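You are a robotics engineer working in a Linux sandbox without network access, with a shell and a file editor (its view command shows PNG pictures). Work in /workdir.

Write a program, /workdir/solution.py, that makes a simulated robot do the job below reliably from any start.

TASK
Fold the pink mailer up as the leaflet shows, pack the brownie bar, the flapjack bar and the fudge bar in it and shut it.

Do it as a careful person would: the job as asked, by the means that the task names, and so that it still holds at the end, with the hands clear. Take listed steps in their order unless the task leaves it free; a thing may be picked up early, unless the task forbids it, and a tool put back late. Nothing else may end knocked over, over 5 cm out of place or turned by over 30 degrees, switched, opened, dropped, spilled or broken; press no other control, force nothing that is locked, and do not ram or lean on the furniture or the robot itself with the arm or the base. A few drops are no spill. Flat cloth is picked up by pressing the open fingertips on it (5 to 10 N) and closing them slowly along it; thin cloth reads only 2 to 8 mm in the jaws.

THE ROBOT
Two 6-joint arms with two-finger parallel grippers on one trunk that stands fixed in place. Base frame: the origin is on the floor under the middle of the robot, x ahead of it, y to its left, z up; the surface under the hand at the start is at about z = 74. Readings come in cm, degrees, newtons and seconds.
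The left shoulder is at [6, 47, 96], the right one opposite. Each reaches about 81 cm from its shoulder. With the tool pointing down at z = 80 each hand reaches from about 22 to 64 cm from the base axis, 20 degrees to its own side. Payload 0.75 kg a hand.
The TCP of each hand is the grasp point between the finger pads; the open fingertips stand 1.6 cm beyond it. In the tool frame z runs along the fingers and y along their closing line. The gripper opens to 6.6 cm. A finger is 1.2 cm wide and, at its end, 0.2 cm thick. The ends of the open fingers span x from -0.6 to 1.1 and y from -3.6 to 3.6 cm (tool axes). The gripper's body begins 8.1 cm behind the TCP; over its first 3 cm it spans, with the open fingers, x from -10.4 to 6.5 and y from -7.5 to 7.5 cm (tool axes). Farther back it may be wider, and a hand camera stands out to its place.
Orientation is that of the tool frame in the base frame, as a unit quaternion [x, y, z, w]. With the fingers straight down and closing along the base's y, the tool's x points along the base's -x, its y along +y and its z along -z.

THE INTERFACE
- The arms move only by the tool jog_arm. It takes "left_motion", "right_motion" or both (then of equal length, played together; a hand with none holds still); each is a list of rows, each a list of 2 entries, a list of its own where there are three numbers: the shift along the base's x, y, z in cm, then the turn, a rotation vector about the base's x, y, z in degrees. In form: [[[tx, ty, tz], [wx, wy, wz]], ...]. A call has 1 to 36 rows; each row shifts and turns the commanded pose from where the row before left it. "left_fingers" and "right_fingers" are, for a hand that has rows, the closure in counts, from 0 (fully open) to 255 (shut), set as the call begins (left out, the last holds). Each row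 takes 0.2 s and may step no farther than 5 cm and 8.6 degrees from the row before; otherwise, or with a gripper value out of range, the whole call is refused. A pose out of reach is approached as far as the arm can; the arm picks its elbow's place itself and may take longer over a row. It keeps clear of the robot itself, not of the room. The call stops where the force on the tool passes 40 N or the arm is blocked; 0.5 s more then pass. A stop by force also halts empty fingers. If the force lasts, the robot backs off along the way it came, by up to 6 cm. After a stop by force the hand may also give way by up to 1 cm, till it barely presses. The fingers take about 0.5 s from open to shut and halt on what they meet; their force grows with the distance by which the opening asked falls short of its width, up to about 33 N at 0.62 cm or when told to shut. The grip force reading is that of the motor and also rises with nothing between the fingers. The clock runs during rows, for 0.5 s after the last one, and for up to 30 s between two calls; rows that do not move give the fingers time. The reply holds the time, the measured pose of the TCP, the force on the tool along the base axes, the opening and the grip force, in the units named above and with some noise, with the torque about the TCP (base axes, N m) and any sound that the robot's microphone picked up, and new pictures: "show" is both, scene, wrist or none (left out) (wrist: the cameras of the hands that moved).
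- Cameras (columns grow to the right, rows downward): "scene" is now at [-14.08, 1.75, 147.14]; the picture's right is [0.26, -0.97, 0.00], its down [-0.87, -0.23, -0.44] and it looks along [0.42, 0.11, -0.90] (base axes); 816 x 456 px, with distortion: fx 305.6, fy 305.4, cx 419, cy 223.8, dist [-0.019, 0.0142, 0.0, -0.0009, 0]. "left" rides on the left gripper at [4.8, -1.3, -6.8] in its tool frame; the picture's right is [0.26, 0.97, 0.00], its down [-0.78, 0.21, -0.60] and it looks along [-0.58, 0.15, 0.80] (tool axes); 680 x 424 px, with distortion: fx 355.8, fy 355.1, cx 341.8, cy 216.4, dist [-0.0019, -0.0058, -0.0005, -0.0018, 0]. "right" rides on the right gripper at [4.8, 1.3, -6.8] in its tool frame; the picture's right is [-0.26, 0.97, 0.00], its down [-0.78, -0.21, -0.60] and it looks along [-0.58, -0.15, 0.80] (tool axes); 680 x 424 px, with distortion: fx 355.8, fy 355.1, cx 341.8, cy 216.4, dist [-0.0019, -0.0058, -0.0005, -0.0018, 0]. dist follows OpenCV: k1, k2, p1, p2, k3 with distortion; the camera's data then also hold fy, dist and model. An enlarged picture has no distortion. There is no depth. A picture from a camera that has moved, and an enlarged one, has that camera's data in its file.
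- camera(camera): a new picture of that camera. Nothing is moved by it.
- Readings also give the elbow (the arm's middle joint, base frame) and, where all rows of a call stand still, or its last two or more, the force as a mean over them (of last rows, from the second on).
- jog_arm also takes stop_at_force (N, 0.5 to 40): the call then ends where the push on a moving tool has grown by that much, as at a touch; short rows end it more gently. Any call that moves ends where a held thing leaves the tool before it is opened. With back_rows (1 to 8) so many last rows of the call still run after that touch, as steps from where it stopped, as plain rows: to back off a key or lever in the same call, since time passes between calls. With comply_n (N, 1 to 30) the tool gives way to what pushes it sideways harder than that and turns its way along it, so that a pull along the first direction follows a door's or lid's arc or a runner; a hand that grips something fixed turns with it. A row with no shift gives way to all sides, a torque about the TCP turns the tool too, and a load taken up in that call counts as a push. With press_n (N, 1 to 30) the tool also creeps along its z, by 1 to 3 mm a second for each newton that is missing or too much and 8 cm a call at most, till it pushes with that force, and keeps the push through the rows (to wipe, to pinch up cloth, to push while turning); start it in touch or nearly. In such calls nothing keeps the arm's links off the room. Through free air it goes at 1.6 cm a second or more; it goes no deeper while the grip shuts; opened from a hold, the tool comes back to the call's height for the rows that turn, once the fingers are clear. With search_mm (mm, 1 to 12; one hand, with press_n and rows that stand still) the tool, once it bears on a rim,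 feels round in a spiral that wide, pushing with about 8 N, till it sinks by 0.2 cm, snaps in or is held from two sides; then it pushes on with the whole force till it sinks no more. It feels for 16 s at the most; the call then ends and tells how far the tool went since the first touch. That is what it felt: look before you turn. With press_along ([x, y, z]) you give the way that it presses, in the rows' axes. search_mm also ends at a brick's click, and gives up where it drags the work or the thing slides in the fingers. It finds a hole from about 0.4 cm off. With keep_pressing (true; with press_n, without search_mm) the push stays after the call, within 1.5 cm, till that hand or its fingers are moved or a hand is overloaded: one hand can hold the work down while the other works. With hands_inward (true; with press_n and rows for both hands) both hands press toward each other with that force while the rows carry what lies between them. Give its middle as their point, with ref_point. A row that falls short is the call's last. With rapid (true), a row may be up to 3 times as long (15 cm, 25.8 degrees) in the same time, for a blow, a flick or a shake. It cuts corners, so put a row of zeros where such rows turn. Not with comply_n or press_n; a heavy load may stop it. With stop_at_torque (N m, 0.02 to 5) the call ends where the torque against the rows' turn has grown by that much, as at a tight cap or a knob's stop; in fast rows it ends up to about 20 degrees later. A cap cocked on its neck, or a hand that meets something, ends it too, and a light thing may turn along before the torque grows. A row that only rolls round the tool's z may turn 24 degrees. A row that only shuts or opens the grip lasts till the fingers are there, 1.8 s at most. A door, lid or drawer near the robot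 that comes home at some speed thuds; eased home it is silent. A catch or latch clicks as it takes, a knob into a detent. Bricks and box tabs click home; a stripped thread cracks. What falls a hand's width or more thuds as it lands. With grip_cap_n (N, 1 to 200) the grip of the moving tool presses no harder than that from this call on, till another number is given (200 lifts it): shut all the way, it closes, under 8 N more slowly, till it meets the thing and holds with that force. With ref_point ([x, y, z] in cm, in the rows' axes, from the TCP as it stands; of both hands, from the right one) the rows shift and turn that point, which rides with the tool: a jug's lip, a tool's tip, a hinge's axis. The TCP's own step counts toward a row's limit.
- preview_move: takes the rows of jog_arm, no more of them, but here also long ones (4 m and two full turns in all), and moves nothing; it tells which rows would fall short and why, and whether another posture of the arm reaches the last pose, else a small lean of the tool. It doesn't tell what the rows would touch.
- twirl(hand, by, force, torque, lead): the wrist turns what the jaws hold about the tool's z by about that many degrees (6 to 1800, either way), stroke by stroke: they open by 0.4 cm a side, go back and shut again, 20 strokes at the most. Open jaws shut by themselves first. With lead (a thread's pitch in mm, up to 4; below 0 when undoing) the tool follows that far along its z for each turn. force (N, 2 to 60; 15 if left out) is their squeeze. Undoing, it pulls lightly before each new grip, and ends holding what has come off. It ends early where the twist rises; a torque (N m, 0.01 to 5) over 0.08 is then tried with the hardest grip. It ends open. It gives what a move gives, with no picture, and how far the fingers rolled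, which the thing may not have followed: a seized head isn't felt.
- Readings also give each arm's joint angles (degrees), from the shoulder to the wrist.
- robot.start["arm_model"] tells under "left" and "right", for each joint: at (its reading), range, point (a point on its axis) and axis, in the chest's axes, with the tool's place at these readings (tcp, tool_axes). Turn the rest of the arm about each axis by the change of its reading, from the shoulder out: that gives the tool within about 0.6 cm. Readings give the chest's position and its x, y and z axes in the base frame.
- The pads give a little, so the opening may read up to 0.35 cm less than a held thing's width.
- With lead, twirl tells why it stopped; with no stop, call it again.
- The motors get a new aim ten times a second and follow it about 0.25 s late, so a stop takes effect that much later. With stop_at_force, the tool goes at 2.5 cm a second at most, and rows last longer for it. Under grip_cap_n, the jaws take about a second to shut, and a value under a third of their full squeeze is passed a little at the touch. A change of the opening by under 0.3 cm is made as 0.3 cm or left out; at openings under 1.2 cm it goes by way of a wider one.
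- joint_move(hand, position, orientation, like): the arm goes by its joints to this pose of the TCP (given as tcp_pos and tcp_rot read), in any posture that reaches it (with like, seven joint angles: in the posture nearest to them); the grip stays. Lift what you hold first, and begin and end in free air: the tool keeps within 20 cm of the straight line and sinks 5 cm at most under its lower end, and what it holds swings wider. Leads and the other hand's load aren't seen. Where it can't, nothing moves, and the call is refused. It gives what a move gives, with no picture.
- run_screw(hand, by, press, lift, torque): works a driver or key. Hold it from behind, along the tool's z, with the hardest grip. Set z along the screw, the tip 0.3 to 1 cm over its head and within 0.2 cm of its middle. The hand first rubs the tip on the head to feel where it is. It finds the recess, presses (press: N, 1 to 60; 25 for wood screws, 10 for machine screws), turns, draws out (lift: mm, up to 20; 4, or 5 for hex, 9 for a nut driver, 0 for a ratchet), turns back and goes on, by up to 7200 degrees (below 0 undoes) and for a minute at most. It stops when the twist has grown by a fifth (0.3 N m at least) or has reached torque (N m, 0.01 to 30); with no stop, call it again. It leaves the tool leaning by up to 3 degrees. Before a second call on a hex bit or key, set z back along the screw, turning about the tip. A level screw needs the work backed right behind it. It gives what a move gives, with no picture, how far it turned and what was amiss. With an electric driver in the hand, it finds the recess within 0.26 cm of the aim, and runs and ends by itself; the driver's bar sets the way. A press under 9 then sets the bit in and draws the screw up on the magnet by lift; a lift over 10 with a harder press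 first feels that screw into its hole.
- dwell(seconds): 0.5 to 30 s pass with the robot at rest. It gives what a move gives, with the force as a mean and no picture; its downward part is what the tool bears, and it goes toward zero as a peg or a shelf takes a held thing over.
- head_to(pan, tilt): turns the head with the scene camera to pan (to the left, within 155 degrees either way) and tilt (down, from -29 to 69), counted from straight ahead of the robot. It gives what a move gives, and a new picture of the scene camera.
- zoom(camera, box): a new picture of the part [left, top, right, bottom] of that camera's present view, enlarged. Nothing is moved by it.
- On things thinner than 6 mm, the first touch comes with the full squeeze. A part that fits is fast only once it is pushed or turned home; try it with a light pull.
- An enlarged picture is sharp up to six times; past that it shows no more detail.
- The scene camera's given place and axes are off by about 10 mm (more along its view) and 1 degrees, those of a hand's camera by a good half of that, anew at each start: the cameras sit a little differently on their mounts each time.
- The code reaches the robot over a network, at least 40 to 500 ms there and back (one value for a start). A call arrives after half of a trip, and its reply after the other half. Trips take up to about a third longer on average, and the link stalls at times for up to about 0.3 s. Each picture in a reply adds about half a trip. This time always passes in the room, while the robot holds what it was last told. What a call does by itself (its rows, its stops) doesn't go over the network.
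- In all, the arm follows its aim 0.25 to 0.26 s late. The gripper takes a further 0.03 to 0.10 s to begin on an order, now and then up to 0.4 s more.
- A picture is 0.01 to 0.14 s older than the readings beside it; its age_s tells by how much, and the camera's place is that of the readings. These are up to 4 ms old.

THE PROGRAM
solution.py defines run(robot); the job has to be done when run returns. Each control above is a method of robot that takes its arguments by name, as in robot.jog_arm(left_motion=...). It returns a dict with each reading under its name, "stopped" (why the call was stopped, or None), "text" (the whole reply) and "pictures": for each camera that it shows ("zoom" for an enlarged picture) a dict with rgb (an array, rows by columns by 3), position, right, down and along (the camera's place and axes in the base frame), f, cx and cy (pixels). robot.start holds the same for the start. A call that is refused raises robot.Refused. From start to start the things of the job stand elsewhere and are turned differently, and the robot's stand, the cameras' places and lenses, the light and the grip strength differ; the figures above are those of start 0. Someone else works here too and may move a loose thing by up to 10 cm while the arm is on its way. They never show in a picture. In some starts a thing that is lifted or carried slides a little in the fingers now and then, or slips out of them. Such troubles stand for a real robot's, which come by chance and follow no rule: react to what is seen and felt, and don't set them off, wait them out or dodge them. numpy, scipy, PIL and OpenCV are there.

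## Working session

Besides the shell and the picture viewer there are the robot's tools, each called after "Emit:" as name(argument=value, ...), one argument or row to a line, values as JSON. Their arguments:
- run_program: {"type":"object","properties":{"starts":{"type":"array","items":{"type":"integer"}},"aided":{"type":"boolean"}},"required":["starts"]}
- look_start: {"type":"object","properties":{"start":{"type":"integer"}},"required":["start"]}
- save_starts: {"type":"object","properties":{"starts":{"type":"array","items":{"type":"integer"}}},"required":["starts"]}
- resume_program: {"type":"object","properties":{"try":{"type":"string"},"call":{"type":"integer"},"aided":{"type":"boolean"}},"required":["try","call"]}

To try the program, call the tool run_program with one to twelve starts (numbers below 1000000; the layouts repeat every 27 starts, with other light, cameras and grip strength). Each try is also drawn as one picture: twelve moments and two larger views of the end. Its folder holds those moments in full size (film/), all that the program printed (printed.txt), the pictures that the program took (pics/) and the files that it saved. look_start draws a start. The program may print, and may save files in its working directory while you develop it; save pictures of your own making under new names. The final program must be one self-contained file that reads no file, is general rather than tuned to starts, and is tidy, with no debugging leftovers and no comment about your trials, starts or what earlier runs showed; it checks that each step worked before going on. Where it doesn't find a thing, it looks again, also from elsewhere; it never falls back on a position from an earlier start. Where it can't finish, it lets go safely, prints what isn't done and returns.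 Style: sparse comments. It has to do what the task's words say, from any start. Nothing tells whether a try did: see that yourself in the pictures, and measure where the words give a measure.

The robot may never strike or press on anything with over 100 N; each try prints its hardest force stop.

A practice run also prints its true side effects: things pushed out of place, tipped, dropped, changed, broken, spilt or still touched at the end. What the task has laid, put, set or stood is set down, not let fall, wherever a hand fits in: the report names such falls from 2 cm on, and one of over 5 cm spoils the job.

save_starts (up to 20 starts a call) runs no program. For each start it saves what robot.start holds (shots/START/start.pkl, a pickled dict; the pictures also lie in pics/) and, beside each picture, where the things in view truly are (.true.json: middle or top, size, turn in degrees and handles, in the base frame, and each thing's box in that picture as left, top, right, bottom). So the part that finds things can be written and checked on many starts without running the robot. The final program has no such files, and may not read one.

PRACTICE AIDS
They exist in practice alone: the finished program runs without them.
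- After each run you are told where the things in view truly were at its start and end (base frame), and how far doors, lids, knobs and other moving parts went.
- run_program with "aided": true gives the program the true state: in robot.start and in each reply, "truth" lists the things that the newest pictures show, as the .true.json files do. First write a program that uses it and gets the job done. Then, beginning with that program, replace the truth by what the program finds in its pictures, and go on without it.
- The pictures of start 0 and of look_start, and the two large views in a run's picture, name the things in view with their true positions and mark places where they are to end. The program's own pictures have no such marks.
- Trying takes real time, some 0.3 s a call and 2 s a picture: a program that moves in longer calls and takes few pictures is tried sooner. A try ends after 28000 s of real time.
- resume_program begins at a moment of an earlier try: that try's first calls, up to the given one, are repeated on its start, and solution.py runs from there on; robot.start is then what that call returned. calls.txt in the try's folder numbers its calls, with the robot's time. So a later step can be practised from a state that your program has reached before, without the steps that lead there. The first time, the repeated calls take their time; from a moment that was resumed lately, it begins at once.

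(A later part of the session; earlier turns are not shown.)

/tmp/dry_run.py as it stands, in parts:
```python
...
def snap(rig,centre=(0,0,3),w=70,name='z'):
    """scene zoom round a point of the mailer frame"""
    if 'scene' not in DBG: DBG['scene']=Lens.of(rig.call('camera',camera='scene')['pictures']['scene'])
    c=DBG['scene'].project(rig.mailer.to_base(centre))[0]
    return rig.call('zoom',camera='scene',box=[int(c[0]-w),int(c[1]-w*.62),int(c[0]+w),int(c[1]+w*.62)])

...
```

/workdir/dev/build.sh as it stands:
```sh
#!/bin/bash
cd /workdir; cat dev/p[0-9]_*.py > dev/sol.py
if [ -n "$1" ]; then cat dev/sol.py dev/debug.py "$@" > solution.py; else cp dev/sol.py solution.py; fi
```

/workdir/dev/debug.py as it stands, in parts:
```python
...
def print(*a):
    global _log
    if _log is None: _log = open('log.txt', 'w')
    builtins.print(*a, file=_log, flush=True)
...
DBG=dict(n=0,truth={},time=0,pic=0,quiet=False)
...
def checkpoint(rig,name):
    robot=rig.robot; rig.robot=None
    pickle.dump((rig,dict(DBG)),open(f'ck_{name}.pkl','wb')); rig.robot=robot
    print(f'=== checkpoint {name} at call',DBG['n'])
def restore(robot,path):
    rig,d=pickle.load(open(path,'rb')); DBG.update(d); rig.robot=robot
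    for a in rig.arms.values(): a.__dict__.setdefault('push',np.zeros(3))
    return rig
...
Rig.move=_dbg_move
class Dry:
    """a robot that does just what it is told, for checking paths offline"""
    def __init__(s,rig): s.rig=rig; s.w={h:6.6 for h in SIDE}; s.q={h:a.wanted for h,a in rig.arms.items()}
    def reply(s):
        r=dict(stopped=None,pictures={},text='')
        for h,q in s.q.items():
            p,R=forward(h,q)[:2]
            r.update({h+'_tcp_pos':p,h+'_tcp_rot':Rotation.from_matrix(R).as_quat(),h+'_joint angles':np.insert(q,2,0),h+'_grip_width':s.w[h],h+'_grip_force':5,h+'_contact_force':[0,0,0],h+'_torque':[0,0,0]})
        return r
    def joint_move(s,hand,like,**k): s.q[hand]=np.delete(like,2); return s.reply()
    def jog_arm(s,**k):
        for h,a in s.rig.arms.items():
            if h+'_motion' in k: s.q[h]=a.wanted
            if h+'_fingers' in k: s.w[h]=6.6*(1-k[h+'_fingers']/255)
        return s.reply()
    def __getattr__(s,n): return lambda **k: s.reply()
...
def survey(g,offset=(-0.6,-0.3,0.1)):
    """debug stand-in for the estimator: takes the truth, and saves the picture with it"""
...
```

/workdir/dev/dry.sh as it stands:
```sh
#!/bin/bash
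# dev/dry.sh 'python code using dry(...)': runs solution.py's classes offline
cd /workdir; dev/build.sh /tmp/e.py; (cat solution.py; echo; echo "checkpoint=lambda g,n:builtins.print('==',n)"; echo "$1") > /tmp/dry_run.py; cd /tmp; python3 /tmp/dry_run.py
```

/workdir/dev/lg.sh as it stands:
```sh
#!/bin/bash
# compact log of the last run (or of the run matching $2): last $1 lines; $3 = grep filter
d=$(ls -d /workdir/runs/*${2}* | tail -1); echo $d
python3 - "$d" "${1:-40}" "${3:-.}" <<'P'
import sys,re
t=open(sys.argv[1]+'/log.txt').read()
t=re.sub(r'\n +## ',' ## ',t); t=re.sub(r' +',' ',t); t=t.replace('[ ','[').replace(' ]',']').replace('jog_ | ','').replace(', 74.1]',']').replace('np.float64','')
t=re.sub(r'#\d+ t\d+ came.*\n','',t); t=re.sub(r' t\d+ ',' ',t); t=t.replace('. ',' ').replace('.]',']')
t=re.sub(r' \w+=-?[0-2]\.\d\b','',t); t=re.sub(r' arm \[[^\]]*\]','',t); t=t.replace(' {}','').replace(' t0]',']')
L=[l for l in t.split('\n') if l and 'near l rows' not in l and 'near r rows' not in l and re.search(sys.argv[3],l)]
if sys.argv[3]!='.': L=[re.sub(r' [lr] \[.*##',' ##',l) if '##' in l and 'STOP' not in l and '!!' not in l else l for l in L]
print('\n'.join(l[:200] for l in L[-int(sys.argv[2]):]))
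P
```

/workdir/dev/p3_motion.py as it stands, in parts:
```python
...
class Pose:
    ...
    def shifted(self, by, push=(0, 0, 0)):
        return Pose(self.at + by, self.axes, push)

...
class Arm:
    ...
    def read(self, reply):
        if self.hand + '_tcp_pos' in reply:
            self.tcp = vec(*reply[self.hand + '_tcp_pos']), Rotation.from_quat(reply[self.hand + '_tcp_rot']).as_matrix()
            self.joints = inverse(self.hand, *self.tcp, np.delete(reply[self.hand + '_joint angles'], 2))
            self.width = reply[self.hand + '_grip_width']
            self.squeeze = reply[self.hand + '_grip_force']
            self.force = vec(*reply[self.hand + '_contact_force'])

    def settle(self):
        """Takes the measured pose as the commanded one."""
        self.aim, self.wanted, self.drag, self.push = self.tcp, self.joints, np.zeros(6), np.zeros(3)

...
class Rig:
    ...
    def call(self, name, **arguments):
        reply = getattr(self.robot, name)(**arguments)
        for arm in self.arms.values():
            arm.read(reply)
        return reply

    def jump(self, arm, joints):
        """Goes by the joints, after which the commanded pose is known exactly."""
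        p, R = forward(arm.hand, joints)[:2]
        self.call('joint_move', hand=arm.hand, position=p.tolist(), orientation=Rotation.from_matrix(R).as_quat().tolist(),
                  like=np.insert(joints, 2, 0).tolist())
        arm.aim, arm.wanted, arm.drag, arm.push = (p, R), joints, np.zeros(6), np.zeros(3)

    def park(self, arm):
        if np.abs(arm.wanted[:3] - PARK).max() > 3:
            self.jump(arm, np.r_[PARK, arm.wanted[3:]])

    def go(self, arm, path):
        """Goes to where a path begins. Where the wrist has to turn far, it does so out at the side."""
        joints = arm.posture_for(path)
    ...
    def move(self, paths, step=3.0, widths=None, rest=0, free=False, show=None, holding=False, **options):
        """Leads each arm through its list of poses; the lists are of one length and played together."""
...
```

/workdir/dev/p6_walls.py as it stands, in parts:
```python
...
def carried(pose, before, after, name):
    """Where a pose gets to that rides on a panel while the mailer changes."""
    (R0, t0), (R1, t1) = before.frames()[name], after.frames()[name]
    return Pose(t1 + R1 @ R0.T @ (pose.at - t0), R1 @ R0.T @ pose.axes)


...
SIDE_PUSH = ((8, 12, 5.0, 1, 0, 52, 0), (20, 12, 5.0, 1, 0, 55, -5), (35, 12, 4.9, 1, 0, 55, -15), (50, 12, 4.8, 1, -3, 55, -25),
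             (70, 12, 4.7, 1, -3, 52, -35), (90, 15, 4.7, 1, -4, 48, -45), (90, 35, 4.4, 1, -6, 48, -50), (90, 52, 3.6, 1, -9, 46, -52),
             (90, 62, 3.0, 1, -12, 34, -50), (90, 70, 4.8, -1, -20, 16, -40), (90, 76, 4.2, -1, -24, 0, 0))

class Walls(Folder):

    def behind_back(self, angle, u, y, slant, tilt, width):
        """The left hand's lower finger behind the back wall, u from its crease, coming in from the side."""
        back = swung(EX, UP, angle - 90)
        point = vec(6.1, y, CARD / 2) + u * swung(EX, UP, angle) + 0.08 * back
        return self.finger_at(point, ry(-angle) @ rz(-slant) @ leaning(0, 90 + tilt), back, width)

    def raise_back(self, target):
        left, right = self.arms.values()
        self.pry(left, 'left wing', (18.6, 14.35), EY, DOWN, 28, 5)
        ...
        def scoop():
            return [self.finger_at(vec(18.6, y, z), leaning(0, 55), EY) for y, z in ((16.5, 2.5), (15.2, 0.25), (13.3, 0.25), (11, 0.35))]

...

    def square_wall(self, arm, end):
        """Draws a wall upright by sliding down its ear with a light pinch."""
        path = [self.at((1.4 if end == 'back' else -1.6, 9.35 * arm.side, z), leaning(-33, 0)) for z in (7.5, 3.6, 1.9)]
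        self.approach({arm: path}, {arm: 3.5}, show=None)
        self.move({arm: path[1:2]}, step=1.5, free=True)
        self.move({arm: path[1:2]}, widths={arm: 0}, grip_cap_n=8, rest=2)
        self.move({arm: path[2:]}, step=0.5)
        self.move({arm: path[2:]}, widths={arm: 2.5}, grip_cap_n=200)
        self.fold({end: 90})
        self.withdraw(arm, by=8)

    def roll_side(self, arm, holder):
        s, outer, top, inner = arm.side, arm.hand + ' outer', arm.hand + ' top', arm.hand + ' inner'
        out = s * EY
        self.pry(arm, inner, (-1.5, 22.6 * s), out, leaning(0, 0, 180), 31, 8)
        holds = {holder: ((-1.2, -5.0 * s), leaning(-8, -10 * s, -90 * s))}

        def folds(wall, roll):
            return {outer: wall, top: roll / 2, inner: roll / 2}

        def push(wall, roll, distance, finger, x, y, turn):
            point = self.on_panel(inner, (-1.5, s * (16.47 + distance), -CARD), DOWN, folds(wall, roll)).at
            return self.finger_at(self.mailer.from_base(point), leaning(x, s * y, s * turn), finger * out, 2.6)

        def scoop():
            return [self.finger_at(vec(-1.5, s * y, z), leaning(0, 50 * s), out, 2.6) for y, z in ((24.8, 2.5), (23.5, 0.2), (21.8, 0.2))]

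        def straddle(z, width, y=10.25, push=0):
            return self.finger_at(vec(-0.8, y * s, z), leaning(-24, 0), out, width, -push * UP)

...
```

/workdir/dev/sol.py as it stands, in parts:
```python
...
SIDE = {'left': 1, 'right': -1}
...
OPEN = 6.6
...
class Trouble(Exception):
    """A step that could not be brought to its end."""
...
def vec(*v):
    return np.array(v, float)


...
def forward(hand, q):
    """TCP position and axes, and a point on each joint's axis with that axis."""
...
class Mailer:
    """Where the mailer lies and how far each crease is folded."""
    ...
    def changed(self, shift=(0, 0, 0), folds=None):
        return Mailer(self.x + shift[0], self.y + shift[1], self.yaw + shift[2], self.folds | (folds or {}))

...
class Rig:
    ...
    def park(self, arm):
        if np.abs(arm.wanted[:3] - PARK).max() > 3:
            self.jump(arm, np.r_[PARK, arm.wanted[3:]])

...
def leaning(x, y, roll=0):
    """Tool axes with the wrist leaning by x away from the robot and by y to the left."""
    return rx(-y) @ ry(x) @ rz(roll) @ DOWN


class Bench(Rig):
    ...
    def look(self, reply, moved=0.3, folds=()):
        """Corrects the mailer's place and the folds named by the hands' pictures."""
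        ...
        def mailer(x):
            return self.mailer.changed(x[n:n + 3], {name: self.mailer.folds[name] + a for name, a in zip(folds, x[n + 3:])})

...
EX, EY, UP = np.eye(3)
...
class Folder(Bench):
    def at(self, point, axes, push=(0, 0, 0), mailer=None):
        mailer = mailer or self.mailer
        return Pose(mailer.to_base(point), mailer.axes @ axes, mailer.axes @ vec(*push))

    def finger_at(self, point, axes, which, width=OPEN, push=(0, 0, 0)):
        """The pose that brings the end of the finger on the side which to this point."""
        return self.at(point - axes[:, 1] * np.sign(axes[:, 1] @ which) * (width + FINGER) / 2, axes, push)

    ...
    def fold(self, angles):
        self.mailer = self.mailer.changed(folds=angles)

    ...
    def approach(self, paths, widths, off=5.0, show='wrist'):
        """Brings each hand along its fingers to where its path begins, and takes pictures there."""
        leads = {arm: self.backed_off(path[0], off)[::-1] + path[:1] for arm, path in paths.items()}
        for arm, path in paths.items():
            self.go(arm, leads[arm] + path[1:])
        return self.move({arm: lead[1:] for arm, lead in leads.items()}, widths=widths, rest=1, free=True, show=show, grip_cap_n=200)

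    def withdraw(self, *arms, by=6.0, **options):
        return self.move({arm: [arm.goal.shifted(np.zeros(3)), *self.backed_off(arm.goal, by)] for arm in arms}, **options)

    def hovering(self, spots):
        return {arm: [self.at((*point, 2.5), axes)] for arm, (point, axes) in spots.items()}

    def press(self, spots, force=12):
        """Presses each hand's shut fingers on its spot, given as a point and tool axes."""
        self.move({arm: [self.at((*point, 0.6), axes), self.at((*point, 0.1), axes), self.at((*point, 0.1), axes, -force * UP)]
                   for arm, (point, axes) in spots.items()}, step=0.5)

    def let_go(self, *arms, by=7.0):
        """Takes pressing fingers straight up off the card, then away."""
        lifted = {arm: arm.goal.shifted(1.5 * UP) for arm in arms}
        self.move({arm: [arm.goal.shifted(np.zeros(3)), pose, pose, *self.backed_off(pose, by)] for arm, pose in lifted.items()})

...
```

Emit:
resume_program(
  try="048_start26",
  call=206,
  aided=true,
)

```text
start 26: the program crashed; ended at 610 s after 29 calls; force stops 0; side effects: none; picture: runs/049_start26/film.png
truly, at the start (base frame, cm): pink mailer middle [31.5, -3.0, 74.1], turned -87.0 degrees; brownie bar middle [32.6, 32.6, 74.9], turned 144.0 degrees; pink mailer inside top [31.9, -2.9, 74.2], turned -87.0 degrees; flapjack bar middle [30.5, -34.2, 74.8], turned 31.0 degrees; fudge bar middle [51.3, -31.8, 74.8], turned 109.0 degrees; pink mailer left outer wall middle [30.9, 9.8, 74.1], turned to 0.0 degrees (shut 90.0, open 0.0); pink mailer left back ear middle [40.1, 9.5, 74.1], turned to 0.0 degrees (shut 90.0, open 0.0); pink mailer left wall top middle [30.7, 13.2, 74.1], turned to 0.0 degrees (shut 90.0, open 0.0);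 pink mailer left inner wall middle [30.6, 16.6, 74.1], turned to 0.0 degrees (shut 90.0, open 0.0); pink mailer back wall middle [40.8, -2.5, 74.1], turned to -0.0 degrees (shut 90.0, open 0.0); pink mailer left front ear middle [21.8, 8.6, 74.1], turned to -0.0 degrees (shut 90.0, open 0.0); pink mailer left lid wing middle [49.6, 9.1, 74.1], turned to 0.0 degrees (shut 90.0, open 0.0); pink mailer right inner wall middle [32.5, -22.6, 74.1], turned to 0.0 degrees (shut 90.0, open 0.0); pink mailer right wall top middle [32.3, -19.2, 74.1], turned to 0.0 degrees (shut 90.0, open 0.0); pink mailer front wall middle [22.3, -3.4, 74.1], turned to 0.0 degrees (shut 90.0, open 0.0); pink mailer right outer wall middle [32.2, -15.7, 74.1], turned to 0.0 degrees (shut 90.0, open 0.0)
truly, at the end (base frame, cm): pink mailer middle [41.7, 0.2, 74.1], turned -92.0 degrees; brownie bar middle [32.6, 32.6, 74.9], turned 144.0 degrees; pink mailer inside top [42.1, 0.2, 74.2], turned -92.0 degrees; flapjack bar middle [30.5, -34.2, 74.8], turned 31.0 degrees; fudge bar middle [51.3, -31.8, 74.8], turned 109.0 degrees; pink mailer left inner wall middle [42.4, 19.8, 74.7], turned to 10.3 degrees (shut 90.0, open 0.0); pink mailer left wall top middle [42.3, 16.4, 74.1], turned to -0.2 degrees (shut 90.0, open 0.0); pink mailer left outer wall middle [42.2, 13.0, 74.1], turned to 0.0 degrees (shut 90.0, open 0.0); pink mailer left front ear middle [38.4, 9.8, 77.4], turned to 88.0 degrees (shut 90.0, open 0.0); pink mailer left lid wing middle [49.4, 11.1, 86.6], turned to 1.7 degrees (shut 90.0, open 0.0); pink mailer left back ear middle [45.8, 9.4, 77.4], turned to 90.4 degrees (shut 90.0, open 0.0); pink mailer front wall middle [35.3, 0.4, 77.3], turned to 84.4 degrees (shut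 90.0, open 0.0); pink mailer lid middle [49.1, 0.0, 86.4], turned to 0.8 degrees (shut 90.0, open 0.0); pink mailer back wall middle [48.2, 0.0, 77.3], turned to 83.7 degrees (shut 90.0, open 0.0); pink mailer tuck flap middle [50.0, -0.1, 95.3], turned to 0.1 degrees (shut 90.0, open 0.0); pink mailer right lid wing middle [48.7, -11.2, 86.6], turned to 0.0 degrees (shut 90.0, open 0.0)
truly, parts that move: pink mailer left outer wall turns from 90 (shut) to 0 (open) degrees: 0 at the start, -1.3 to 1 on the way, 0 at the end; pink mailer left back ear turns from 90 (shut) to 0 (open) degrees: 0 at the start, -32.2 to 172 on the way, 90.4 at the end; pink mailer left wall top turns from 90 (shut) to 0 (open) degrees: 0 at the start, -0.7 to 1.7 on the way, -0.2 at the end; pink mailer left inner wall turns from 90 (shut) to 0 (open) degrees: 0 at the start, 0 to 31.5 on the way, 10.3 at the end; pink mailer back wall turns from 90 (shut) to 0 (open) degrees: -0 at the start, -0 to 147.4 on the way, 83.7 at the end; pink mailer left front ear turns from 90 (shut) to 0 (open) degrees: -0 at the start, -0 to 92.7 on the way, 88 at the end; pink mailer left lid wing turns from 90 (shut) to 0 (open) degrees: 0 at the start, -15.2 to 31.7 on the way, 1.7 at the end; pink mailer right inner wall turns from 90 (shut) to 0 (open) degrees: 0 at the start, 0 to 0.1 on the way, 0 at the end
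Traceback (most recent call last):
  File "solution.py", line 1331, in run
    steps(g)
    ~~~~~^^^
  File "solution.py", line 1327, in steps
    g.roll_side(L,R); g.survey(sp|{'left outer':(0,95),'left top':(0,100),'left inner':(0,120)},[{'left outer':50,'left top':35,'left inner':70},{'left top':90,'left inner':90}])
    ~~~~~~~~~~~^^^^^
  File "solution.py", line 1123, in roll_side
    self.look(self.approach({arm: plan} | self.hovering(holds), {arm: OPEN, holder: 0}, 6), 0.6, [inner])
              ~~~~~~~~~~~~~^^^^^^^^^^^^^^^^^^^^^^^^^^^^^^^^^^^^^^^^^^^^^^^^^^^^^^^^^^^^^^^
  File "solution.py", line 890, in approach
    self.go(arm, leads[arm] + path[1:])
    ~~~~~~~^^^^^^^^^^^^^^^^^^^^^^^^^^^^
  File "solution.py", line 668, in go
    self.jump(arm, np.r_[PARK, joints[3:]])
    ~~~~~~~~~^^^^^^^^^^^^^^^^^^^^^^^^^^^^^^
  File "solution.py", line 1267, in _dbg_jump
    _jump(self,arm,joints)
    ~~~~~^^^^^^^^^^^^^^^^^
  File "solution.py", line 655, in jump
    self.call('joint_move', hand=arm.hand, position=p.tolist(), orientation=Rotation.from_matrix(R).as_quat().tolist(),
    ~~~~~~~~~^^^^^^^^^^^^^^^^^^^^^^^^^^^^^^^^^^^^^^^^^^^^^^^^^^^^^^^^^^^^^^^^^^^^^^^^^^^^^^^^^^^^^^^^^^^^^^^^^^^^^^^^^^
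  File "solution.py", line 1174, in _dbg_call
    r=_call(self,name,**k); DBG['n']+=1; DBG['time']=r.get('time',DBG['time'])
  File "solution.py", line 647, in call
    reply = getattr(self.robot, name)(**arguments)
Refused: it found no way there; nothing moved
```

```bash
cd /workdir; dev/lg.sh 60 049_start26 | cut -c1-200; tail -8 runs/049_start26/calls.txt | cut -c1-400; grep -n "joint_move" runs/048_start26/calls.txt | tail -12 | cut -c1-330
```

```text
/workdir/runs/049_start26
#209 l [-1.72 9.17 7.38] e[-0.12 -0.18 -0.12] F[-6 8 2] w3.50/0
#210 l [-1.66 9.41 3.82] e[-0.06 0.06 0.22] F[2 -3 3] w3.50/0
#211 l [-1.79 9.54 3.42] e[-0.19 0.19 -0.18] F[-3 3 4] w2.07/0
#212 l [-1.51 9.44 2.59] e[0.09 0.09 0.69] F[-8 10 15] w0.15/7
#213 l [-1.67 9.56 1.83] e[-0.07 0.21 -0.07] F[-4 4 6] w2.53/0
#214 l [-6.04 9.37 8.46] e[-0.08 0.02 -0.15] F[5 -9 -6] w2.55/0
#216 zoom ## [[41.9, 0.3] -1] rfe=85
 survey [41.27 0.38 -1.64] off [-0.63 0.08 -0.64] (213, 1) B:85 F:77 lbe:91 lfe:92 rbe:90 rfe:84
=== checkpoint f at call 216
#219 l [-1.4 19.58 6.05] e[0.1 -0.02 0.13] F[2 -1 4] w6.54/0 ## [[41.9, 0.3] -1] F=78 B=84 lfe=89 rfe=85 lbe=90
 look [-0.17 0.04 0.09] [15 1] {'left inner': (2.4)} [41.11 0.42 -1.56]
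#220 l [-1.44 19.65 1.62] e[0.06 0.05 -0.1] F[1 -2 4] w6.54/0 ## [[41.9, 0.3] -1] F=78 B=84 lfe=89 rfe=85 lbe=90
 look [0.04 -0.02 0.02] [20 0] [41.14 0.4 -1.54]
#221 l [-1.42 19.63 0.66] e[0.08 0.03 -0.06] F[3 -1 2] w6.54/0
#222 l [-1.56 19.74 -0] e[-0.06 0.14 0.07] F[-3 3 24] w6.49/0
#223 l [-1.59 19.62 0.01] e[-0.09 0.02 0.09] F[-3 4 24] w6.24/8
#224 l [-1.36 19.16 1.64] e[0.14 0.18 0.03] F[-4 6 12] w5.63/0
#225 l [-1.63 19.89 5.72] e[-0.13 0.29 -0.21] F[4 -2 2] w6.60/0 ## [[41.6, 0.3] -2] F=82 B=84 lfe=85 rfe=85 lbe=90
 look [-0.08 0.11 0.08] [15 4] {'left inner': (-1.1)} [41.06 0.51 -1.46]
#226 l [-1.53 19.81 1.54] e[-0.03 0.26 -0.16] F[1 -1 3] w6.60/0 ## [[41.6, 0.3] -2] F=82 B=84 lfe=85 rfe=85 lbe=90
 look [-0.03 -0.04 -0.06] [18 2] [41.03 0.48 -1.52]
#227 l [-1.6 19.89 0.49] e[-0.1 0.34 -0.22] F[-3 3 3] w6.60/0
#228 l [-1.52 19.74 0.03] e[-0.02 0.19 0.12] F[1 2 24] w6.53/0
#229 l [-1.53 19.53 -0] e[-0.03 -0.01 0.09] F[-6 5 23] w6.12/6
#230 l [-1.5 18.97 1.87] e[0 0.1 0.29] F[-8 9 12] w6.10/6
#231 l [-1.31 19.56 5.97] e[0.19 0.01 0.06] F[1 -3 3] w6.60/0 ## [[41.7, 0.2] -2] F=84 B=84 lfe=88 rfe=85 lbe=90 li=10
 look [0.07 -0.16 -0.29] [15 2] {'left inner': (9.4)} [41.1 0.32 -1.8]
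227 586.4 s jog_arm
228 588.6 s jog_arm
229 594.9 s jog_arm
230 599.1 s jog_arm
231 602.3 s jog_arm
232 604.8 s joint_move
233 607.1 s joint_move
234 609.1 s joint_move
195:195 512.6 s joint_move
204:204 535.6 s joint_move
205:205 537.3 s joint_move
207:207 542.1 s joint_move
208:208 544.1 s joint_move
222:222 584.7 s joint_move
223:223 587.1 s joint_move
224:224 589.0 s joint_move
225:225 592.1 s joint_move
226:226 594.2 s joint_move
237:237 622.1 s joint_move
259:259 644.9 s joint_move
```

```bash
cd /workdir; python3 - <<'E'
p='/workdir/dev/p3_motion.py'; s=open(p).read()
s=s.replace('''    def jump(self, arm, joints):
        """Goes by the joints, after which the commanded pose is known exactly."""
        p, R = forward(arm.hand, joints)[:2]
        self.call('joint_move', hand=arm.hand, position=p.tolist(), orientation=Rotation.from_matrix(R).as_quat().tolist(),
                  like=np.insert(joints, 2, 0).tolist())
''','''    def jump(self, arm, joints):
        """Goes by the joints, after which the commanded pose is known exactly. A refused way is tried in two parts."""
        p, R = forward(arm.hand, joints)[:2]
        try:
            self.call('joint_move', hand=arm.hand, position=p.tolist(), orientation=Rotation.from_matrix(R).as_quat().tolist(),
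                      like=np.insert(joints, 2, 0).tolist())
        except self.robot.Refused as refusal:
            print('   !! refused', arm.hand, arm.wanted.round(), joints.round())
            if np.abs(joints - arm.wanted).max() < 25:
                raise Trouble(str(refusal))
            self.jump(arm, 0.45 * arm.wanted + 0.55 * joints)
            self.jump(arm, joints)
''')
open(p,'w').write(s)
p='/workdir/dev/p6_walls.py'; s=open(p).read()
a=s.index("    def square_wall"); b=s.index("    def roll_side")
s=s[:a]+'''    def square_wall(self, arm, end):
        """Turns the front or back wall upright by its ear."""
        path = [self.at((1.4 if end == 'back' else -1.6, 9.35 * arm.side, z), leaning(-33, 0)) for z in (7.5, 3.4)]
        self.approach({arm: path}, {arm: 3.5}, show=None)
        self.move({arm: path[1:]}, step=1.5, free=True)
        self.move({arm: path[1:]}, widths={arm: 0}, grip_cap_n=12, rest=7)
        upright = carried(arm.pose, self.mailer, self.mailer.changed(folds={end: 94}), f'{arm.hand} {end} ear')
        self.move({arm: [upright.shifted(np.zeros(3), -3 * UP)]}, step=0.5, rest=2)
        self.move({arm: [upright]}, widths={arm: 2.5}, grip_cap_n=200, rest=2)
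        self.fold({end: 90})
        self.withdraw(arm, by=8)

'''+s[b:]
s=s.replace("leaning(0, 0, 180), 31, 8)","leaning(0, 0, 180), 29, 7.5)")
open(p,'w').write(s)
p='/workdir/dev/debug.py'; s=open(p).read()
s=s.replace("class Dry:\n","class Dry:\n    Refused=KeyError\n")
open(p,'w').write(s)
E
cat > /tmp/e.py <<'E'

def steps(g):
    L,R=g.arms.values()
    sp={'back':(40,110),'front':(0,120)}
    for h in SIDE: sp|={h+' back ear':(-45,120),h+' front ear':(-45,120)}
    g.survey(sp)
    g.square_wall(R,'front'); g.survey(sp)
    g.square_wall(L,'back'); g.survey(sp)
    checkpoint(g,'f')
    g.roll_side(L,R); g.survey(sp|{'left outer':(0,95),'left top':(0,100),'left inner':(0,120)},[{'left outer':50,'left top':35,'left inner':70},{'left top':90,'left inner':90}])
    checkpoint(g,'g')
def run(robot):
    g=restore(robot,'../049_start26/ck_f.pkl'); g.__class__=Walls
    DBG['n']=231
    for a in g.arms.values(): a.read(robot.start); a.settle()
    g.mailer=Mailer(41.1,.32,-1.8,g.mailer.folds|{'left inner':10,'front':84})
    steps(g)
E
dev/dry.sh "g=dry(Walls,Mailer(41.6,0,-1,{'back':84,'front':78,'left back ear':91,'right back ear':91,'left front ear':91,'right front ear':91})); DBG['lim']=0.8; steps(g)" 2>&1 | cut -c1-200
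```

```text
== f
   near l rows pry<roll_side B90 rail/l.front ear=0.3
   near l rows pry<roll_side B90 rail/l.front ear=0.3
   near l rows roll_side B90 rail/other=0.2
   near r rows let_go<roll_side B90 cam/other=-0.1
== g
```

Emit:
resume_program(
  try="049_start26",
  call=231,
  aided=true,
)

```text
start 26: the program ran to its end; ended at 721 s after 60 calls; force stops 0; side effects: none; picture: runs/050_start26/film.png
truly, at the start (base frame, cm): pink mailer middle [31.5, -3.0, 74.1], turned -87.0 degrees; brownie bar middle [32.6, 32.6, 74.9], turned 144.0 degrees; pink mailer inside top [31.9, -2.9, 74.2], turned -87.0 degrees; flapjack bar middle [30.5, -34.2, 74.8], turned 31.0 degrees; fudge bar middle [51.3, -31.8, 74.8], turned 109.0 degrees; pink mailer left outer wall middle [30.9, 9.8, 74.1], turned to 0.0 degrees (shut 90.0, open 0.0); pink mailer left back ear middle [40.1, 9.5, 74.1], turned to 0.0 degrees (shut 90.0, open 0.0); pink mailer left wall top middle [30.7, 13.2, 74.1], turned to 0.0 degrees (shut 90.0, open 0.0); pink mailer left inner wall middle [30.6, 16.6, 74.1], turned to 0.0 degrees (shut 90.0, open 0.0); pink mailer back wall middle [40.8, -2.5, 74.1], turned to -0.0 degrees (shut 90.0, open 0.0); pink mailer left front ear middle [21.8, 8.6, 74.1], turned to -0.0 degrees (shut 90.0, open 0.0); pink mailer left lid wing middle [49.6, 9.1, 74.1], turned to 0.0 degrees (shut 90.0, open 0.0); pink mailer right inner wall middle [32.5, -22.6, 74.1], turned to 0.0 degrees (shut 90.0, open 0.0); pink mailer right wall top middle [32.3, -19.2, 74.1], turned to 0.0 degrees (shut 90.0, open 0.0); pink mailer front wall middle [22.3, -3.4, 74.1], turned to 0.0 degrees (shut 90.0, open 0.0); pink mailer right outer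 wall middle [32.2, -15.7, 74.1], turned to 0.0 degrees (shut 90.0, open 0.0)
truly, at the end (base frame, cm): pink mailer middle [40.8, 6.6, 74.1], turned -93.0 degrees; brownie bar middle [32.6, 32.6, 74.9], turned 144.0 degrees; pink mailer inside top [41.2, 6.5, 74.2], turned -93.0 degrees; flapjack bar middle [30.5, -34.2, 74.8], turned 31.0 degrees; fudge bar middle [51.3, -31.8, 74.8], turned 109.0 degrees; pink mailer left lid wing middle [48.1, 17.3, 86.6], turned to 1.7 degrees (shut 90.0, open 0.0); pink mailer left inner wall middle [41.6, 19.1, 81.4], turned to 45.4 degrees (shut 90.0, open 0.0); pink mailer left wall top middle [41.7, 20.9, 78.6], turned to 39.8 degrees (shut 90.0, open 0.0); pink mailer right lid wing middle [46.8, -5.0, 86.6], turned to 0.0 degrees (shut 90.0, open 0.0); pink mailer tuck flap middle [47.8, 6.1, 95.3], turned to 0.1 degrees (shut 90.0, open 0.0); pink mailer left outer wall middle [41.5, 18.5, 76.2], turned to 41.8 degrees (shut 90.0, open 0.0); pink mailer right inner wall middle [39.6, -13.0, 74.1], turned to -0.5 degrees (shut 90.0, open 0.0); pink mailer left front ear middle [37.8, 16.1, 77.3], turned to 89.1 degrees (shut 90.0, open 0.0); pink mailer left back ear middle [44.9, 15.7, 77.3], turned to 88.9 degrees (shut 90.0, open 0.0); pink mailer right wall top middle [39.8, -9.6, 74.2], turned to -0.4 degrees (shut 90.0, open 0.0); pink mailer lid middle [47.5, 6.1, 86.5], turned to 0.7 degrees (shut 90.0, open 0.0)
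truly, parts that move: pink mailer left outer wall turns from 90 (shut) to 0 (open) degrees: 0 at the start, 0 to 90.4 on the way, 41.8 at the end; pink mailer left back ear turns from 90 (shut) to 0 (open) degrees: 0 at the start, 0 to 90.7 on the way, 88.9 at the end; pink mailer left wall top turns from 90 (shut) to 0 (open) degrees: 0 at the start, -0.7 to 71.1 on the way, 39.8 at the end; pink mailer left inner wall turns from 90 (shut) to 0 (open) degrees: 0 at the start, 0 to 80.4 on the way, 45.4 at the end; pink mailer back wall turns from 90 (shut) to 0 (open) degrees: -0 at the start, -0 to 91.8 on the way, 87 at the end; pink mailer left front ear turns from 90 (shut) to 0 (open) degrees: -0 at the start, -0 to 92.7 on the way, 89.1 at the end; pink mailer left lid wing turns from 90 (shut) to 0 (open) degrees: 0 at the start, 0 to 1.7 on the way, 1.7 at the end; pink mailer right inner wall turns from 90 (shut) to 0 (open) degrees: 0 at the start, -0.5 to 0 on the way, -0.5 at the end
```

```bash
cd /workdir; dev/lg.sh 80 | cut -c1-200
```

```text
/workdir/runs/050_start26
#233 zoom ## [[41.7, 0.2] -2] lfe=88 lbe=90 li=10
 survey [41.1 0.25 -2.27] off [-0.6 0.05 -0.27] (215, 1) B:85 F:84 lbe:91 lfe:90 rbe:90 rfe:85
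#236 r [-1.37 -9.5 7.62] e[0.23 -0.15 0.12] F[-4 -8 4] w3.47/0
#237 r [-1.49 -9.77 3.35] e[0.11 -0.42 -0.05] F[2 2 5] w3.47/0
#238 r [-1.56 -9.72 3.07] e[0.04 -0.37 -0.33] F[-1 -3 3] w0.12/15
#239 r [-1.53 -9.16 2.42] e[-0.42 0.55 0.18] F[-8 -8 8] w0.12/15
#240 r [-1.39 -9.51 2.08] e[-0.28 0.2 -0.16] F[-4 -6 2] w2.52/0
#241 r [-4.3 -9.77 8.9] e[-0.09 -0.09 -0.71] F[6 11 -5] w2.52/0
#243 zoom ## [[41.5, 0.2] -3] lfe=88 lbe=90 li=10
 survey [40.82 0.28 -3.13] off [-0.68 0.08 -0.13] (216, 2) B:85 F:91 lbe:91 lfe:91 rbe:90 rfe:90
#246 l [1.38 9.58 7.26] e[-0.02 0.23 -0.24] F[-7 7 4] w3.50/0
#247 l [1.56 9.41 3.52] e[0.16 0.06 0.12] F[1 -1 4] w3.50/0
#248 l [1.41 9.6 3.14] e[0.01 0.25 -0.26] F[-5 7 2] w0.12/16
#249 l [0.93 9.39 2.4] e[-0.06 -0.21 0.02] F[3 -4 6] w0.10/16
#250 l [0.74 9.65 2.1] e[-0.25 0.04 -0.28] F[-0 2 3] w2.52/0
#251 l [-4.46 9.32 8.17] e[-0.09 -0.22 -0.15] F[5 -9 -7] w2.52/0
#253 zoom ## [[41.2, 0.3] 0] 
 survey [40.56 0.37 -0.13] off [-0.64 0.07 -0.13] (215, 9) B:89 F:89 lbe:90 lfe:92 rbe:90 rfe:92
=== checkpoint f at call 253
#256 l [-1.54 19.32 6] e[-0.04 -0.28 0.08] F[3 -1 4] w6.58/0 ## [[41.2, 0.3] 0] F=89 B=88 lfe=89 rfe=91 lbe=89 li=10
 look [-0.07 0.06 0.18] [12 0] {'left inner': (10.4)} [40.49 0.43 0.05]
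#262 l [-1.98 23.77 3.37] e[-0.48 -0.15 -0.19] F[-7 2 5] w6.58/0 | r [-1.2 -4.86 2.72] e[0 0.14 0.22] F[-5 -6 3] w0.00/24 ## [[41.2, 0.3] 0] F=89 B=88 rfe=91 rbe=90 li=10
 look [0.13 0.06 -0.52] [28 3] {'left inner': (9.7)} [40.61 0.49 -0.48]
#263 r [-1.12 -4.92 0.07] e[0.08 0.08 -0.03] F[-6 -9 24] w0.00/24
#264 l [-1.72 23.91 3.56] e[-0.22 0 -0] F[-8 0 5] w2.58/0
#265 l [-1.47 20.35 3.76] e[0.03 0.05 0.02] F[7 -1 -9] w2.58/0
#266 l [-2.49 7.73 12.28] e[-0.02 -0.01 0.06] F[-7 5 4] w2.58/0
#267 l [-1.52 6.62 8.14] e[-0.02 0.01 0.12] F[-6 10 2] w2.58/0
#268 l [-0.99 7.89 7.48] e[-0.19 -0.28 -0.02] F[7 -12 -3] w3.98/0
#269 l [-0.82 7.24 6.96] e[-0.02 -0.93 1.66] F[-4 0 17] w3.98/1
#270 zoom ## [[41.2, 0.4] 0] F=89 B=88 lfe=90 rfe=91 lbe=90 rbe=90 lo=82 lt=63 li=54
#271 r [-5.51 -6.77 10.39] e[-0.06 -0.2 -0.98] F[9 9 -2] w0.00/23
#273 l [-0.27 6.48 6.65] e[0.53 -1.69 3.65] F[-10 9 32] w3.96/0
#274 zoom ## [[41.2, 0.4] 0] F=89 B=88 lfe=91 rfe=91 lbe=91 lo=84 lt=44 li=80
#275 l [-0.8 8.45 3.34] e[0 -0.22 0.34] F[6 -9 -1] w2.60/0
#276 zoom ## [[40.8, 5.6] -1] F=89 B=88 lfe=89 rfe=90 lbe=89 rbe=90 lo=86 lt=55 li=78
#277 l [-0.94 8.84 3] e[-0.14 -0.23 0] F[8 -10 -4] w1.33/0
#278 zoom ## [[40.7, 6.5] -3] F=89 B=87 lfe=89 rfe=90 lbe=89 rbe=90 lo=84 lt=52 li=71
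#279 l [-0.85 9.25 2.96] e[-0.05 -0.12 -0.04] F[6 -8 -5] w0.00/24
#280 zoom ## [[40.7, 6.7] -3] F=89 B=87 lfe=89 rfe=90 lbe=89 rbe=90 lo=49 lt=40 li=46
#281 l [-1.07 9.6 1.98] e[-0.27 0.23 -0.42] F[2 -3 4] w0.00/24
#282 zoom ## [[40.7, 6.7] -3] F=89 B=87 lfe=89 rfe=90 lbe=89 rbe=90 lo=49 lt=40 li=46
#283 l [-1.39 9.95 0.4] e[-0.59 0.58 -1.2] F[1 -2 7] w0.00/24
#284 zoom ## [[40.7, 6.7] -3] F=88 B=87 lfe=89 rfe=90 lbe=89 rbe=90 lo=39 lt=46 li=56
#285 l [-1.2 9.96 1.46] e[-0.4 0.59 -0.74] F[2 -1 -6] w1.60/0
#286 zoom ## [[40.8, 6.6] -3] F=87 B=87 lfe=89 rfe=90 lbe=89 rbe=90 lo=42 lt=40 li=45
#287 l [-1.09 7.44 2.98] e[-0.29 -0.18 -0.02] F[-7 10 2] w6.60/0
#288 zoom ## [[40.8, 6.6] -3] F=87 B=87 lfe=89 rfe=90 lbe=89 rbe=90 lo=42 lt=40 li=45
#289 l [-4.87 7.48 10.9] e[-0.41 -0.14 -0.32] F[6 -11 -4] w6.60/0
#291 zoom ## [[40.8, 6.6] -3] lfe=89 lbe=89 lo=42 lt=40 li=45
 survey [40.21 6.47 -3.61] off [-0.59 -0.13 -0.61] (225, 10) B:88 F:87 lbe:89 lfe:90 rbe:91 rfe:92 lo:43 lt:18 li:69
=== checkpoint g at call 291
```

```bash
cd /workdir
python3 - <<'E'
p='/workdir/dev/p6_walls.py'; s=open(p).read()
a=s.index("        def straddle(z, width")
s=s[:a]+'''        def straddle(y, z, lean, width, push=0):
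            return self.finger_at(vec(-0.8, y * s, z), leaning(-24, lean * s), -out, width, -push * UP)

        plan = scoop() + [push(*stage) for stage in SIDE_PUSH] + [straddle(*stage) for stage in SIDE_STRADDLE]
        self.look(self.approach({arm: plan} | self.hovering(holds), {arm: OPEN, holder: 0}, 6), 0.6, [inner])
        self.press(holds, 20)
        self.move({arm: scoop()[:1]}, widths={arm: 2.6}, free=True)
        self.move({arm: scoop()[1:] + [push(*SIDE_PUSH[0])]}, step=0.8, free=True)
        for part in (slice(1, 6), slice(6, 11)):
            self.move({arm: [push(*stage) for stage in SIDE_PUSH[part]]}, step=1.0)
            self.fold(folds(*SIDE_PUSH[part][-1][:2]))
        snap(self, (0, 6 * s, 4))
        self.move({arm: [straddle(*stage) for stage in SIDE_STRADDLE[:3]]}, widths={arm: SIDE_STRADDLE[0][3]}, step=1.0)
        self.fold(folds(90, 93))
        snap(self, (0, 6 * s, 4))
        self.let_go(holder, by=9)
        self.park(holder)
        for stage in SIDE_STRADDLE[3:]:
            self.move({arm: [straddle(*stage)]}, widths={arm: stage[3]}, step=0.7)
            snap(self, (0, 6 * s, 4))
        self.fold(folds(90, 180))
        self.move({arm: [straddle(9, 1.8, 0, 0.6)]}, widths={arm: 0}, rest=5, grip_cap_n=20)
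        snap(self, (0, 6 * s, 4))
        self.move({arm: [straddle(9, 1.2, 0, 0.6, 10)]}, step=0.2)
        snap(self, (0, 6 * s, 4))
        self.move({arm: [straddle(8.5, 1.8, 0, 1.6)]}, widths={arm: 1.6}, grip_cap_n=200)
        snap(self, (0, 6 * s, 4))
        self.move({arm: [straddle(5, 3, 0, OPEN)]}, widths={arm: OPEN})
        snap(self, (0, 6 * s, 4))
        self.withdraw(arm, by=9)
'''
s=s.replace('''

class Walls(Folder):''','''SIDE_STRADDLE = ((5.5, 7.7, 0, 5.2), (5.7, 7.5, 22, 5.2), (5.0, 6.2, 22, 5.2), (5.9, 4.6, 14, 4.0), (7.0, 3.3, 6, 2.8), (8.1, 2.3, 0, 1.6),
                 (8.75, 1.8, 0, 0.9))


class Walls(Folder):''')
open(p,'w').write(s)
E
cat > /tmp/e.py <<'E'

def steps(g):
    L,R=g.arms.values()
    sp={'back':(40,110),'front':(0,120)}
    for h in SIDE: sp|={h+' back ear':(-45,120),h+' front ear':(-45,120)}
    g.roll_side(L,R); g.survey(sp|{'left outer':(0,95),'left top':(0,100),'left inner':(0,120)},[{'left outer':42,'left top':40,'left inner':45},{'left top':90,'left inner':90}])
    checkpoint(g,'g')
def run(robot):
    g=restore(robot,'../050_start26/ck_f.pkl'); g.__class__=Walls
    steps(g)
E
dev/dry.sh "g=dry(Walls,Mailer(41.6,0,-1,{'back':90,'front':90,'left back ear':91,'right back ear':91,'left front ear':91,'right front ear':91})); DBG['lim']=0.8; steps(g); g.roll_side(*list(g.arms.values())[::-1])" 2>&1 | cut -c1-200
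```

```text
   near l rows pry<roll_side B90 rail/l.front ear=0.3
   near l rows pry<roll_side B90 rail/l.front ear=0.3
== g
   near r rows pry<roll_side B90 rail/r.front ear=0.3
   near r rows pry<roll_side B90 rail/r.front ear=0.3
```

Emit:
resume_program(
  try="050_start26",
  call=253,
  aided=true,
)

```text
start 26: the program ran to its end; ended at 722 s after 40 calls; force stops 0; side effects: none; picture: runs/051_start26/film.png
truly, at the start (base frame, cm): pink mailer middle [31.5, -3.0, 74.1], turned -87.0 degrees; brownie bar middle [32.6, 32.6, 74.9], turned 144.0 degrees; pink mailer inside top [31.9, -2.9, 74.2], turned -87.0 degrees; flapjack bar middle [30.5, -34.2, 74.8], turned 31.0 degrees; fudge bar middle [51.3, -31.8, 74.8], turned 109.0 degrees; pink mailer left outer wall middle [30.9, 9.8, 74.1], turned to 0.0 degrees (shut 90.0, open 0.0); pink mailer left back ear middle [40.1, 9.5, 74.1], turned to 0.0 degrees (shut 90.0, open 0.0); pink mailer left wall top middle [30.7, 13.2, 74.1], turned to 0.0 degrees (shut 90.0, open 0.0); pink mailer left inner wall middle [30.6, 16.6, 74.1], turned to 0.0 degrees (shut 90.0, open 0.0); pink mailer back wall middle [40.8, -2.5, 74.1], turned to -0.0 degrees (shut 90.0, open 0.0); pink mailer left front ear middle [21.8, 8.6, 74.1], turned to -0.0 degrees (shut 90.0, open 0.0); pink mailer left lid wing middle [49.6, 9.1, 74.1], turned to 0.0 degrees (shut 90.0, open 0.0); pink mailer right inner wall middle [32.5, -22.6, 74.1], turned to 0.0 degrees (shut 90.0, open 0.0); pink mailer right wall top middle [32.3, -19.2, 74.1], turned to 0.0 degrees (shut 90.0, open 0.0); pink mailer front wall middle [22.3, -3.4, 74.1], turned to 0.0 degrees (shut 90.0, open 0.0); pink mailer right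 outer wall middle [32.2, -15.7, 74.1], turned to 0.0 degrees (shut 90.0, open 0.0)
truly, at the end (base frame, cm): pink mailer middle [41.9, -1.6, 74.1], turned -89.0 degrees; brownie bar middle [32.6, 32.6, 74.9], turned 144.0 degrees; pink mailer inside top [42.3, -1.6, 74.2], turned -89.0 degrees; flapjack bar middle [30.5, -34.2, 74.8], turned 31.0 degrees; fudge bar middle [51.3, -31.8, 74.8], turned 109.0 degrees; pink mailer right lid wing middle [49.2, -12.7, 86.6], turned to 0.0 degrees (shut 90.0, open 0.0); pink mailer right inner wall middle [42.3, -21.2, 74.2], turned to -0.0 degrees (shut 90.0, open 0.0); pink mailer right wall top middle [42.2, -17.9, 74.2], turned to 0.2 degrees (shut 90.0, open 0.0); pink mailer tuck flap middle [49.5, -1.5, 95.3], turned to 0.1 degrees (shut 90.0, open 0.0); pink mailer right front ear middle [38.7, -11.0, 77.2], turned to 90.2 degrees (shut 90.0, open 0.0); pink mailer left lid wing middle [48.6, 9.7, 86.6], turned to 1.7 degrees (shut 90.0, open 0.0); pink mailer right outer wall middle [42.2, -14.4, 74.1], turned to 0.5 degrees (shut 90.0, open 0.0); pink mailer right back ear middle [45.7, -10.9, 77.4], turned to 89.8 degrees (shut 90.0, open 0.0); pink mailer lid middle [48.9, -1.5, 86.5], turned to 0.5 degrees (shut 90.0, open 0.0); pink mailer left wall top middle [41.6, 12.0, 79.4], turned to 27.4 degrees (shut 90.0, open 0.0); pink mailer left inner wall middle [41.6, 9.1, 80.8], turned to 77.7 degrees (shut 90.0, open 0.0)
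truly, parts that move: pink mailer left outer wall turns from 90 (shut) to 0 (open) degrees: 0 at the start, 0 to 90.5 on the way, 51.6 at the end; pink mailer left back ear turns from 90 (shut) to 0 (open) degrees: 0 at the start, 0 to 90.1 on the way, 88.1 at the end; pink mailer left wall top turns from 90 (shut) to 0 (open) degrees: 0 at the start, -0.2 to 54.7 on the way, 27.4 at the end; pink mailer left inner wall turns from 90 (shut) to 0 (open) degrees: 0 at the start, 0 to 135.9 on the way, 77.7 at the end; pink mailer back wall turns from 90 (shut) to 0 (open) degrees: -0 at the start, -0 to 91.8 on the way, 85.4 at the end; pink mailer left front ear turns from 90 (shut) to 0 (open) degrees: -0 at the start, -0 to 90.1 on the way, 89.4 at the end; pink mailer left lid wing turns from 90 (shut) to 0 (open) degrees: 0 at the start, 0 to 1.7 on the way, 1.7 at the end; pink mailer right inner wall turns from 90 (shut) to 0 (open) degrees: 0 at the start, 0 to 0 on the way, -0 at the end
```

```bash
cd /workdir; dev/lg.sh 36 | cut -c1-200
```

```text
/workdir/runs/051_start26
#256 l [-1.59 19.29 5.95] e[-0.09 -0.31 0.02] F[3 -1 3] w6.58/0 ## [[41.2, 0.4] 0] F=89 B=88 lfe=89 rfe=91 lbe=90 li=10
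 look [0.04 0.13 0.08] [5 2] {'left inner': (10.1)} [40.6 0.51 -0.05]
#262 l [-1.93 23.75 3.42] e[-0.43 -0.16 -0.14] F[-6 1 5] w6.58/0 | r [-1.31 -4.84 2.67] e[-0.11 0.16 0.17] F[-8 -9 4] w0.00/23 ## [[41.2, 0.4] 0] F=89 B=88 rfe=91 rbe=90 li=10
 look [0.08 0.03 -0.72] [27 3] {'left inner': (9.7)} [40.68 0.53 -0.78]
#263 r [-1.14 -4.75 0.09] e[0.06 0.25 -0.01] F[-5 -8 22] w0.00/23
#264 l [-1.69 23.91 3.52] e[-0.19 -0 -0.04] F[-8 -0 4] w2.58/0
#265 l [-1.58 20.31 3.72] e[-0.08 0.02 -0.02] F[9 -1 -7] w2.58/0
#266 l [-2.66 7.68 12.29] e[-0.18 -0.06 0.07] F[-9 7 2] w2.58/0
#267 l [-1.61 6.61 8.25] e[-0.11 -0 0.23] F[-7 9 2] w2.58/0
#268 zoom ## [[41.3, 0.5] 0] F=89 B=87 lfe=90 rfe=91 lbe=90 rbe=90 lo=90 lt=16 li=61
#269 l [-0.85 7.4 5.38] e[-0.05 -0.09 0.19] F[-5 8 4] w5.19/1
#270 zoom ## [[41.3, 0.5] 0] F=89 B=87 lfe=90 rfe=91 lbe=90 rbe=90 lo=89 lt=15 li=87
#271 r [-5.25 -6.83 10.7] e[0.21 -0.25 -0.67] F[8 10 -3] w0.00/24
#273 l [-0.78 7.37 4.83] e[0.02 -0.55 0.73] F[-6 7 6] w4.03/1
#274 zoom ## [[41.4, -0.5] 0] F=89 B=87 lfe=90 rfe=91 lbe=90 rbe=90 lo=84 lt=13 li=111
#275 l [-0.89 8.42 3.4] e[-0.09 -0.05 0.26] F[-1 2 1] w2.82/0 STOP stopped in row 3 (left hand): the held thing left the tool; the commanded pose is now the 
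#276 l [-0.76 8.25 3.47] e[0.04 -0.23 0.32] F[-5 5 -2] w2.84/0
#277 zoom ## [[41.3, 0.4, 74.2] -1 t1] F=89 B=87 lfe=90 rfe=91 lbe=90 rbe=90 lo=89 lt=13 li=133
#278 l [-0.48 8.52 3.42] e[0.32 -0.46 1.12] F[-6 9 3] w1.45/3
#279 zoom ## [[41.6, 0.2] -2] F=89 B=87 lfe=90 rfe=90 lbe=90 rbe=90 lo=90 lt=28 li=136
#280 l [-0.41 8.44 3.28] e[0.39 -0.84 1.48] F[-0 2 1] w1.04/3 STOP stopped in row 1 (left hand): the held thing left the tool; the commanded pose is now the 
#281 l [-0.54 8.76 3.09] e[0.26 -0.52 1.29] F[2 -4 3] w0.77/8
#282 zoom ## [[41.8, 0.3] 0] F=89 B=87 lfe=90 rfe=90 lbe=90 rbe=90 lo=90 lt=45 li=128
#283 l [-0.55 8.84 3.02] e[0.25 -0.54 1.22] F[5 -6 -0] w0.53/19
#284 zoom ## [[41.8, 0.0, 74.3] 0 t1] F=89 B=87 lfe=90 rfe=90 lbe=90 rbe=90 lo=90 lt=53 li=126
#285 l [-0.49 8.76 2.96] e[0.31 -0.62 1.76] F[-5 2 20] w0.53/19
#286 zoom ## [[41.9, 0.0] 0] F=89 B=87 lfe=90 rfe=90 lbe=90 rbe=90 lo=90 lt=55 li=125
#287 l [-0.84 9.21 2.36] e[-0.04 -0.17 0.56] F[1 -3 -7] w1.65/0
#288 zoom ## [[41.6, 1.0, 74.4] 0 t2] F=89 B=87 lfe=90 rfe=90 lbe=90 rbe=90 lo=90 lt=45 li=123
#289 l [-0.64 7.89 3.89] e[0.16 -0.49 0.89] F[-1 0 -6] w6.60/0
#290 zoom ## [[42.0, -1.4] 1] F=89 B=86 lfe=89 rfe=90 lbe=88 rbe=90 lo=56 lt=27 li=78
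#291 l [-4.23 7.76 12.32] e[0.23 -0.62 1.1] F[7 -11 -3] w6.60/0
#293 zoom ## [[41.9, -1.6] 1] rfe=90 rbe=90 lt=27 li=78
 survey [41.24 -1.44 0.85] off [-0.66 0.16 -0.15] (182, 42) B:87 F:89 lbe:35 lfe:35 rbe:91 rfe:92 lo:54 lt:54 li:45
=== checkpoint g at call 293
```

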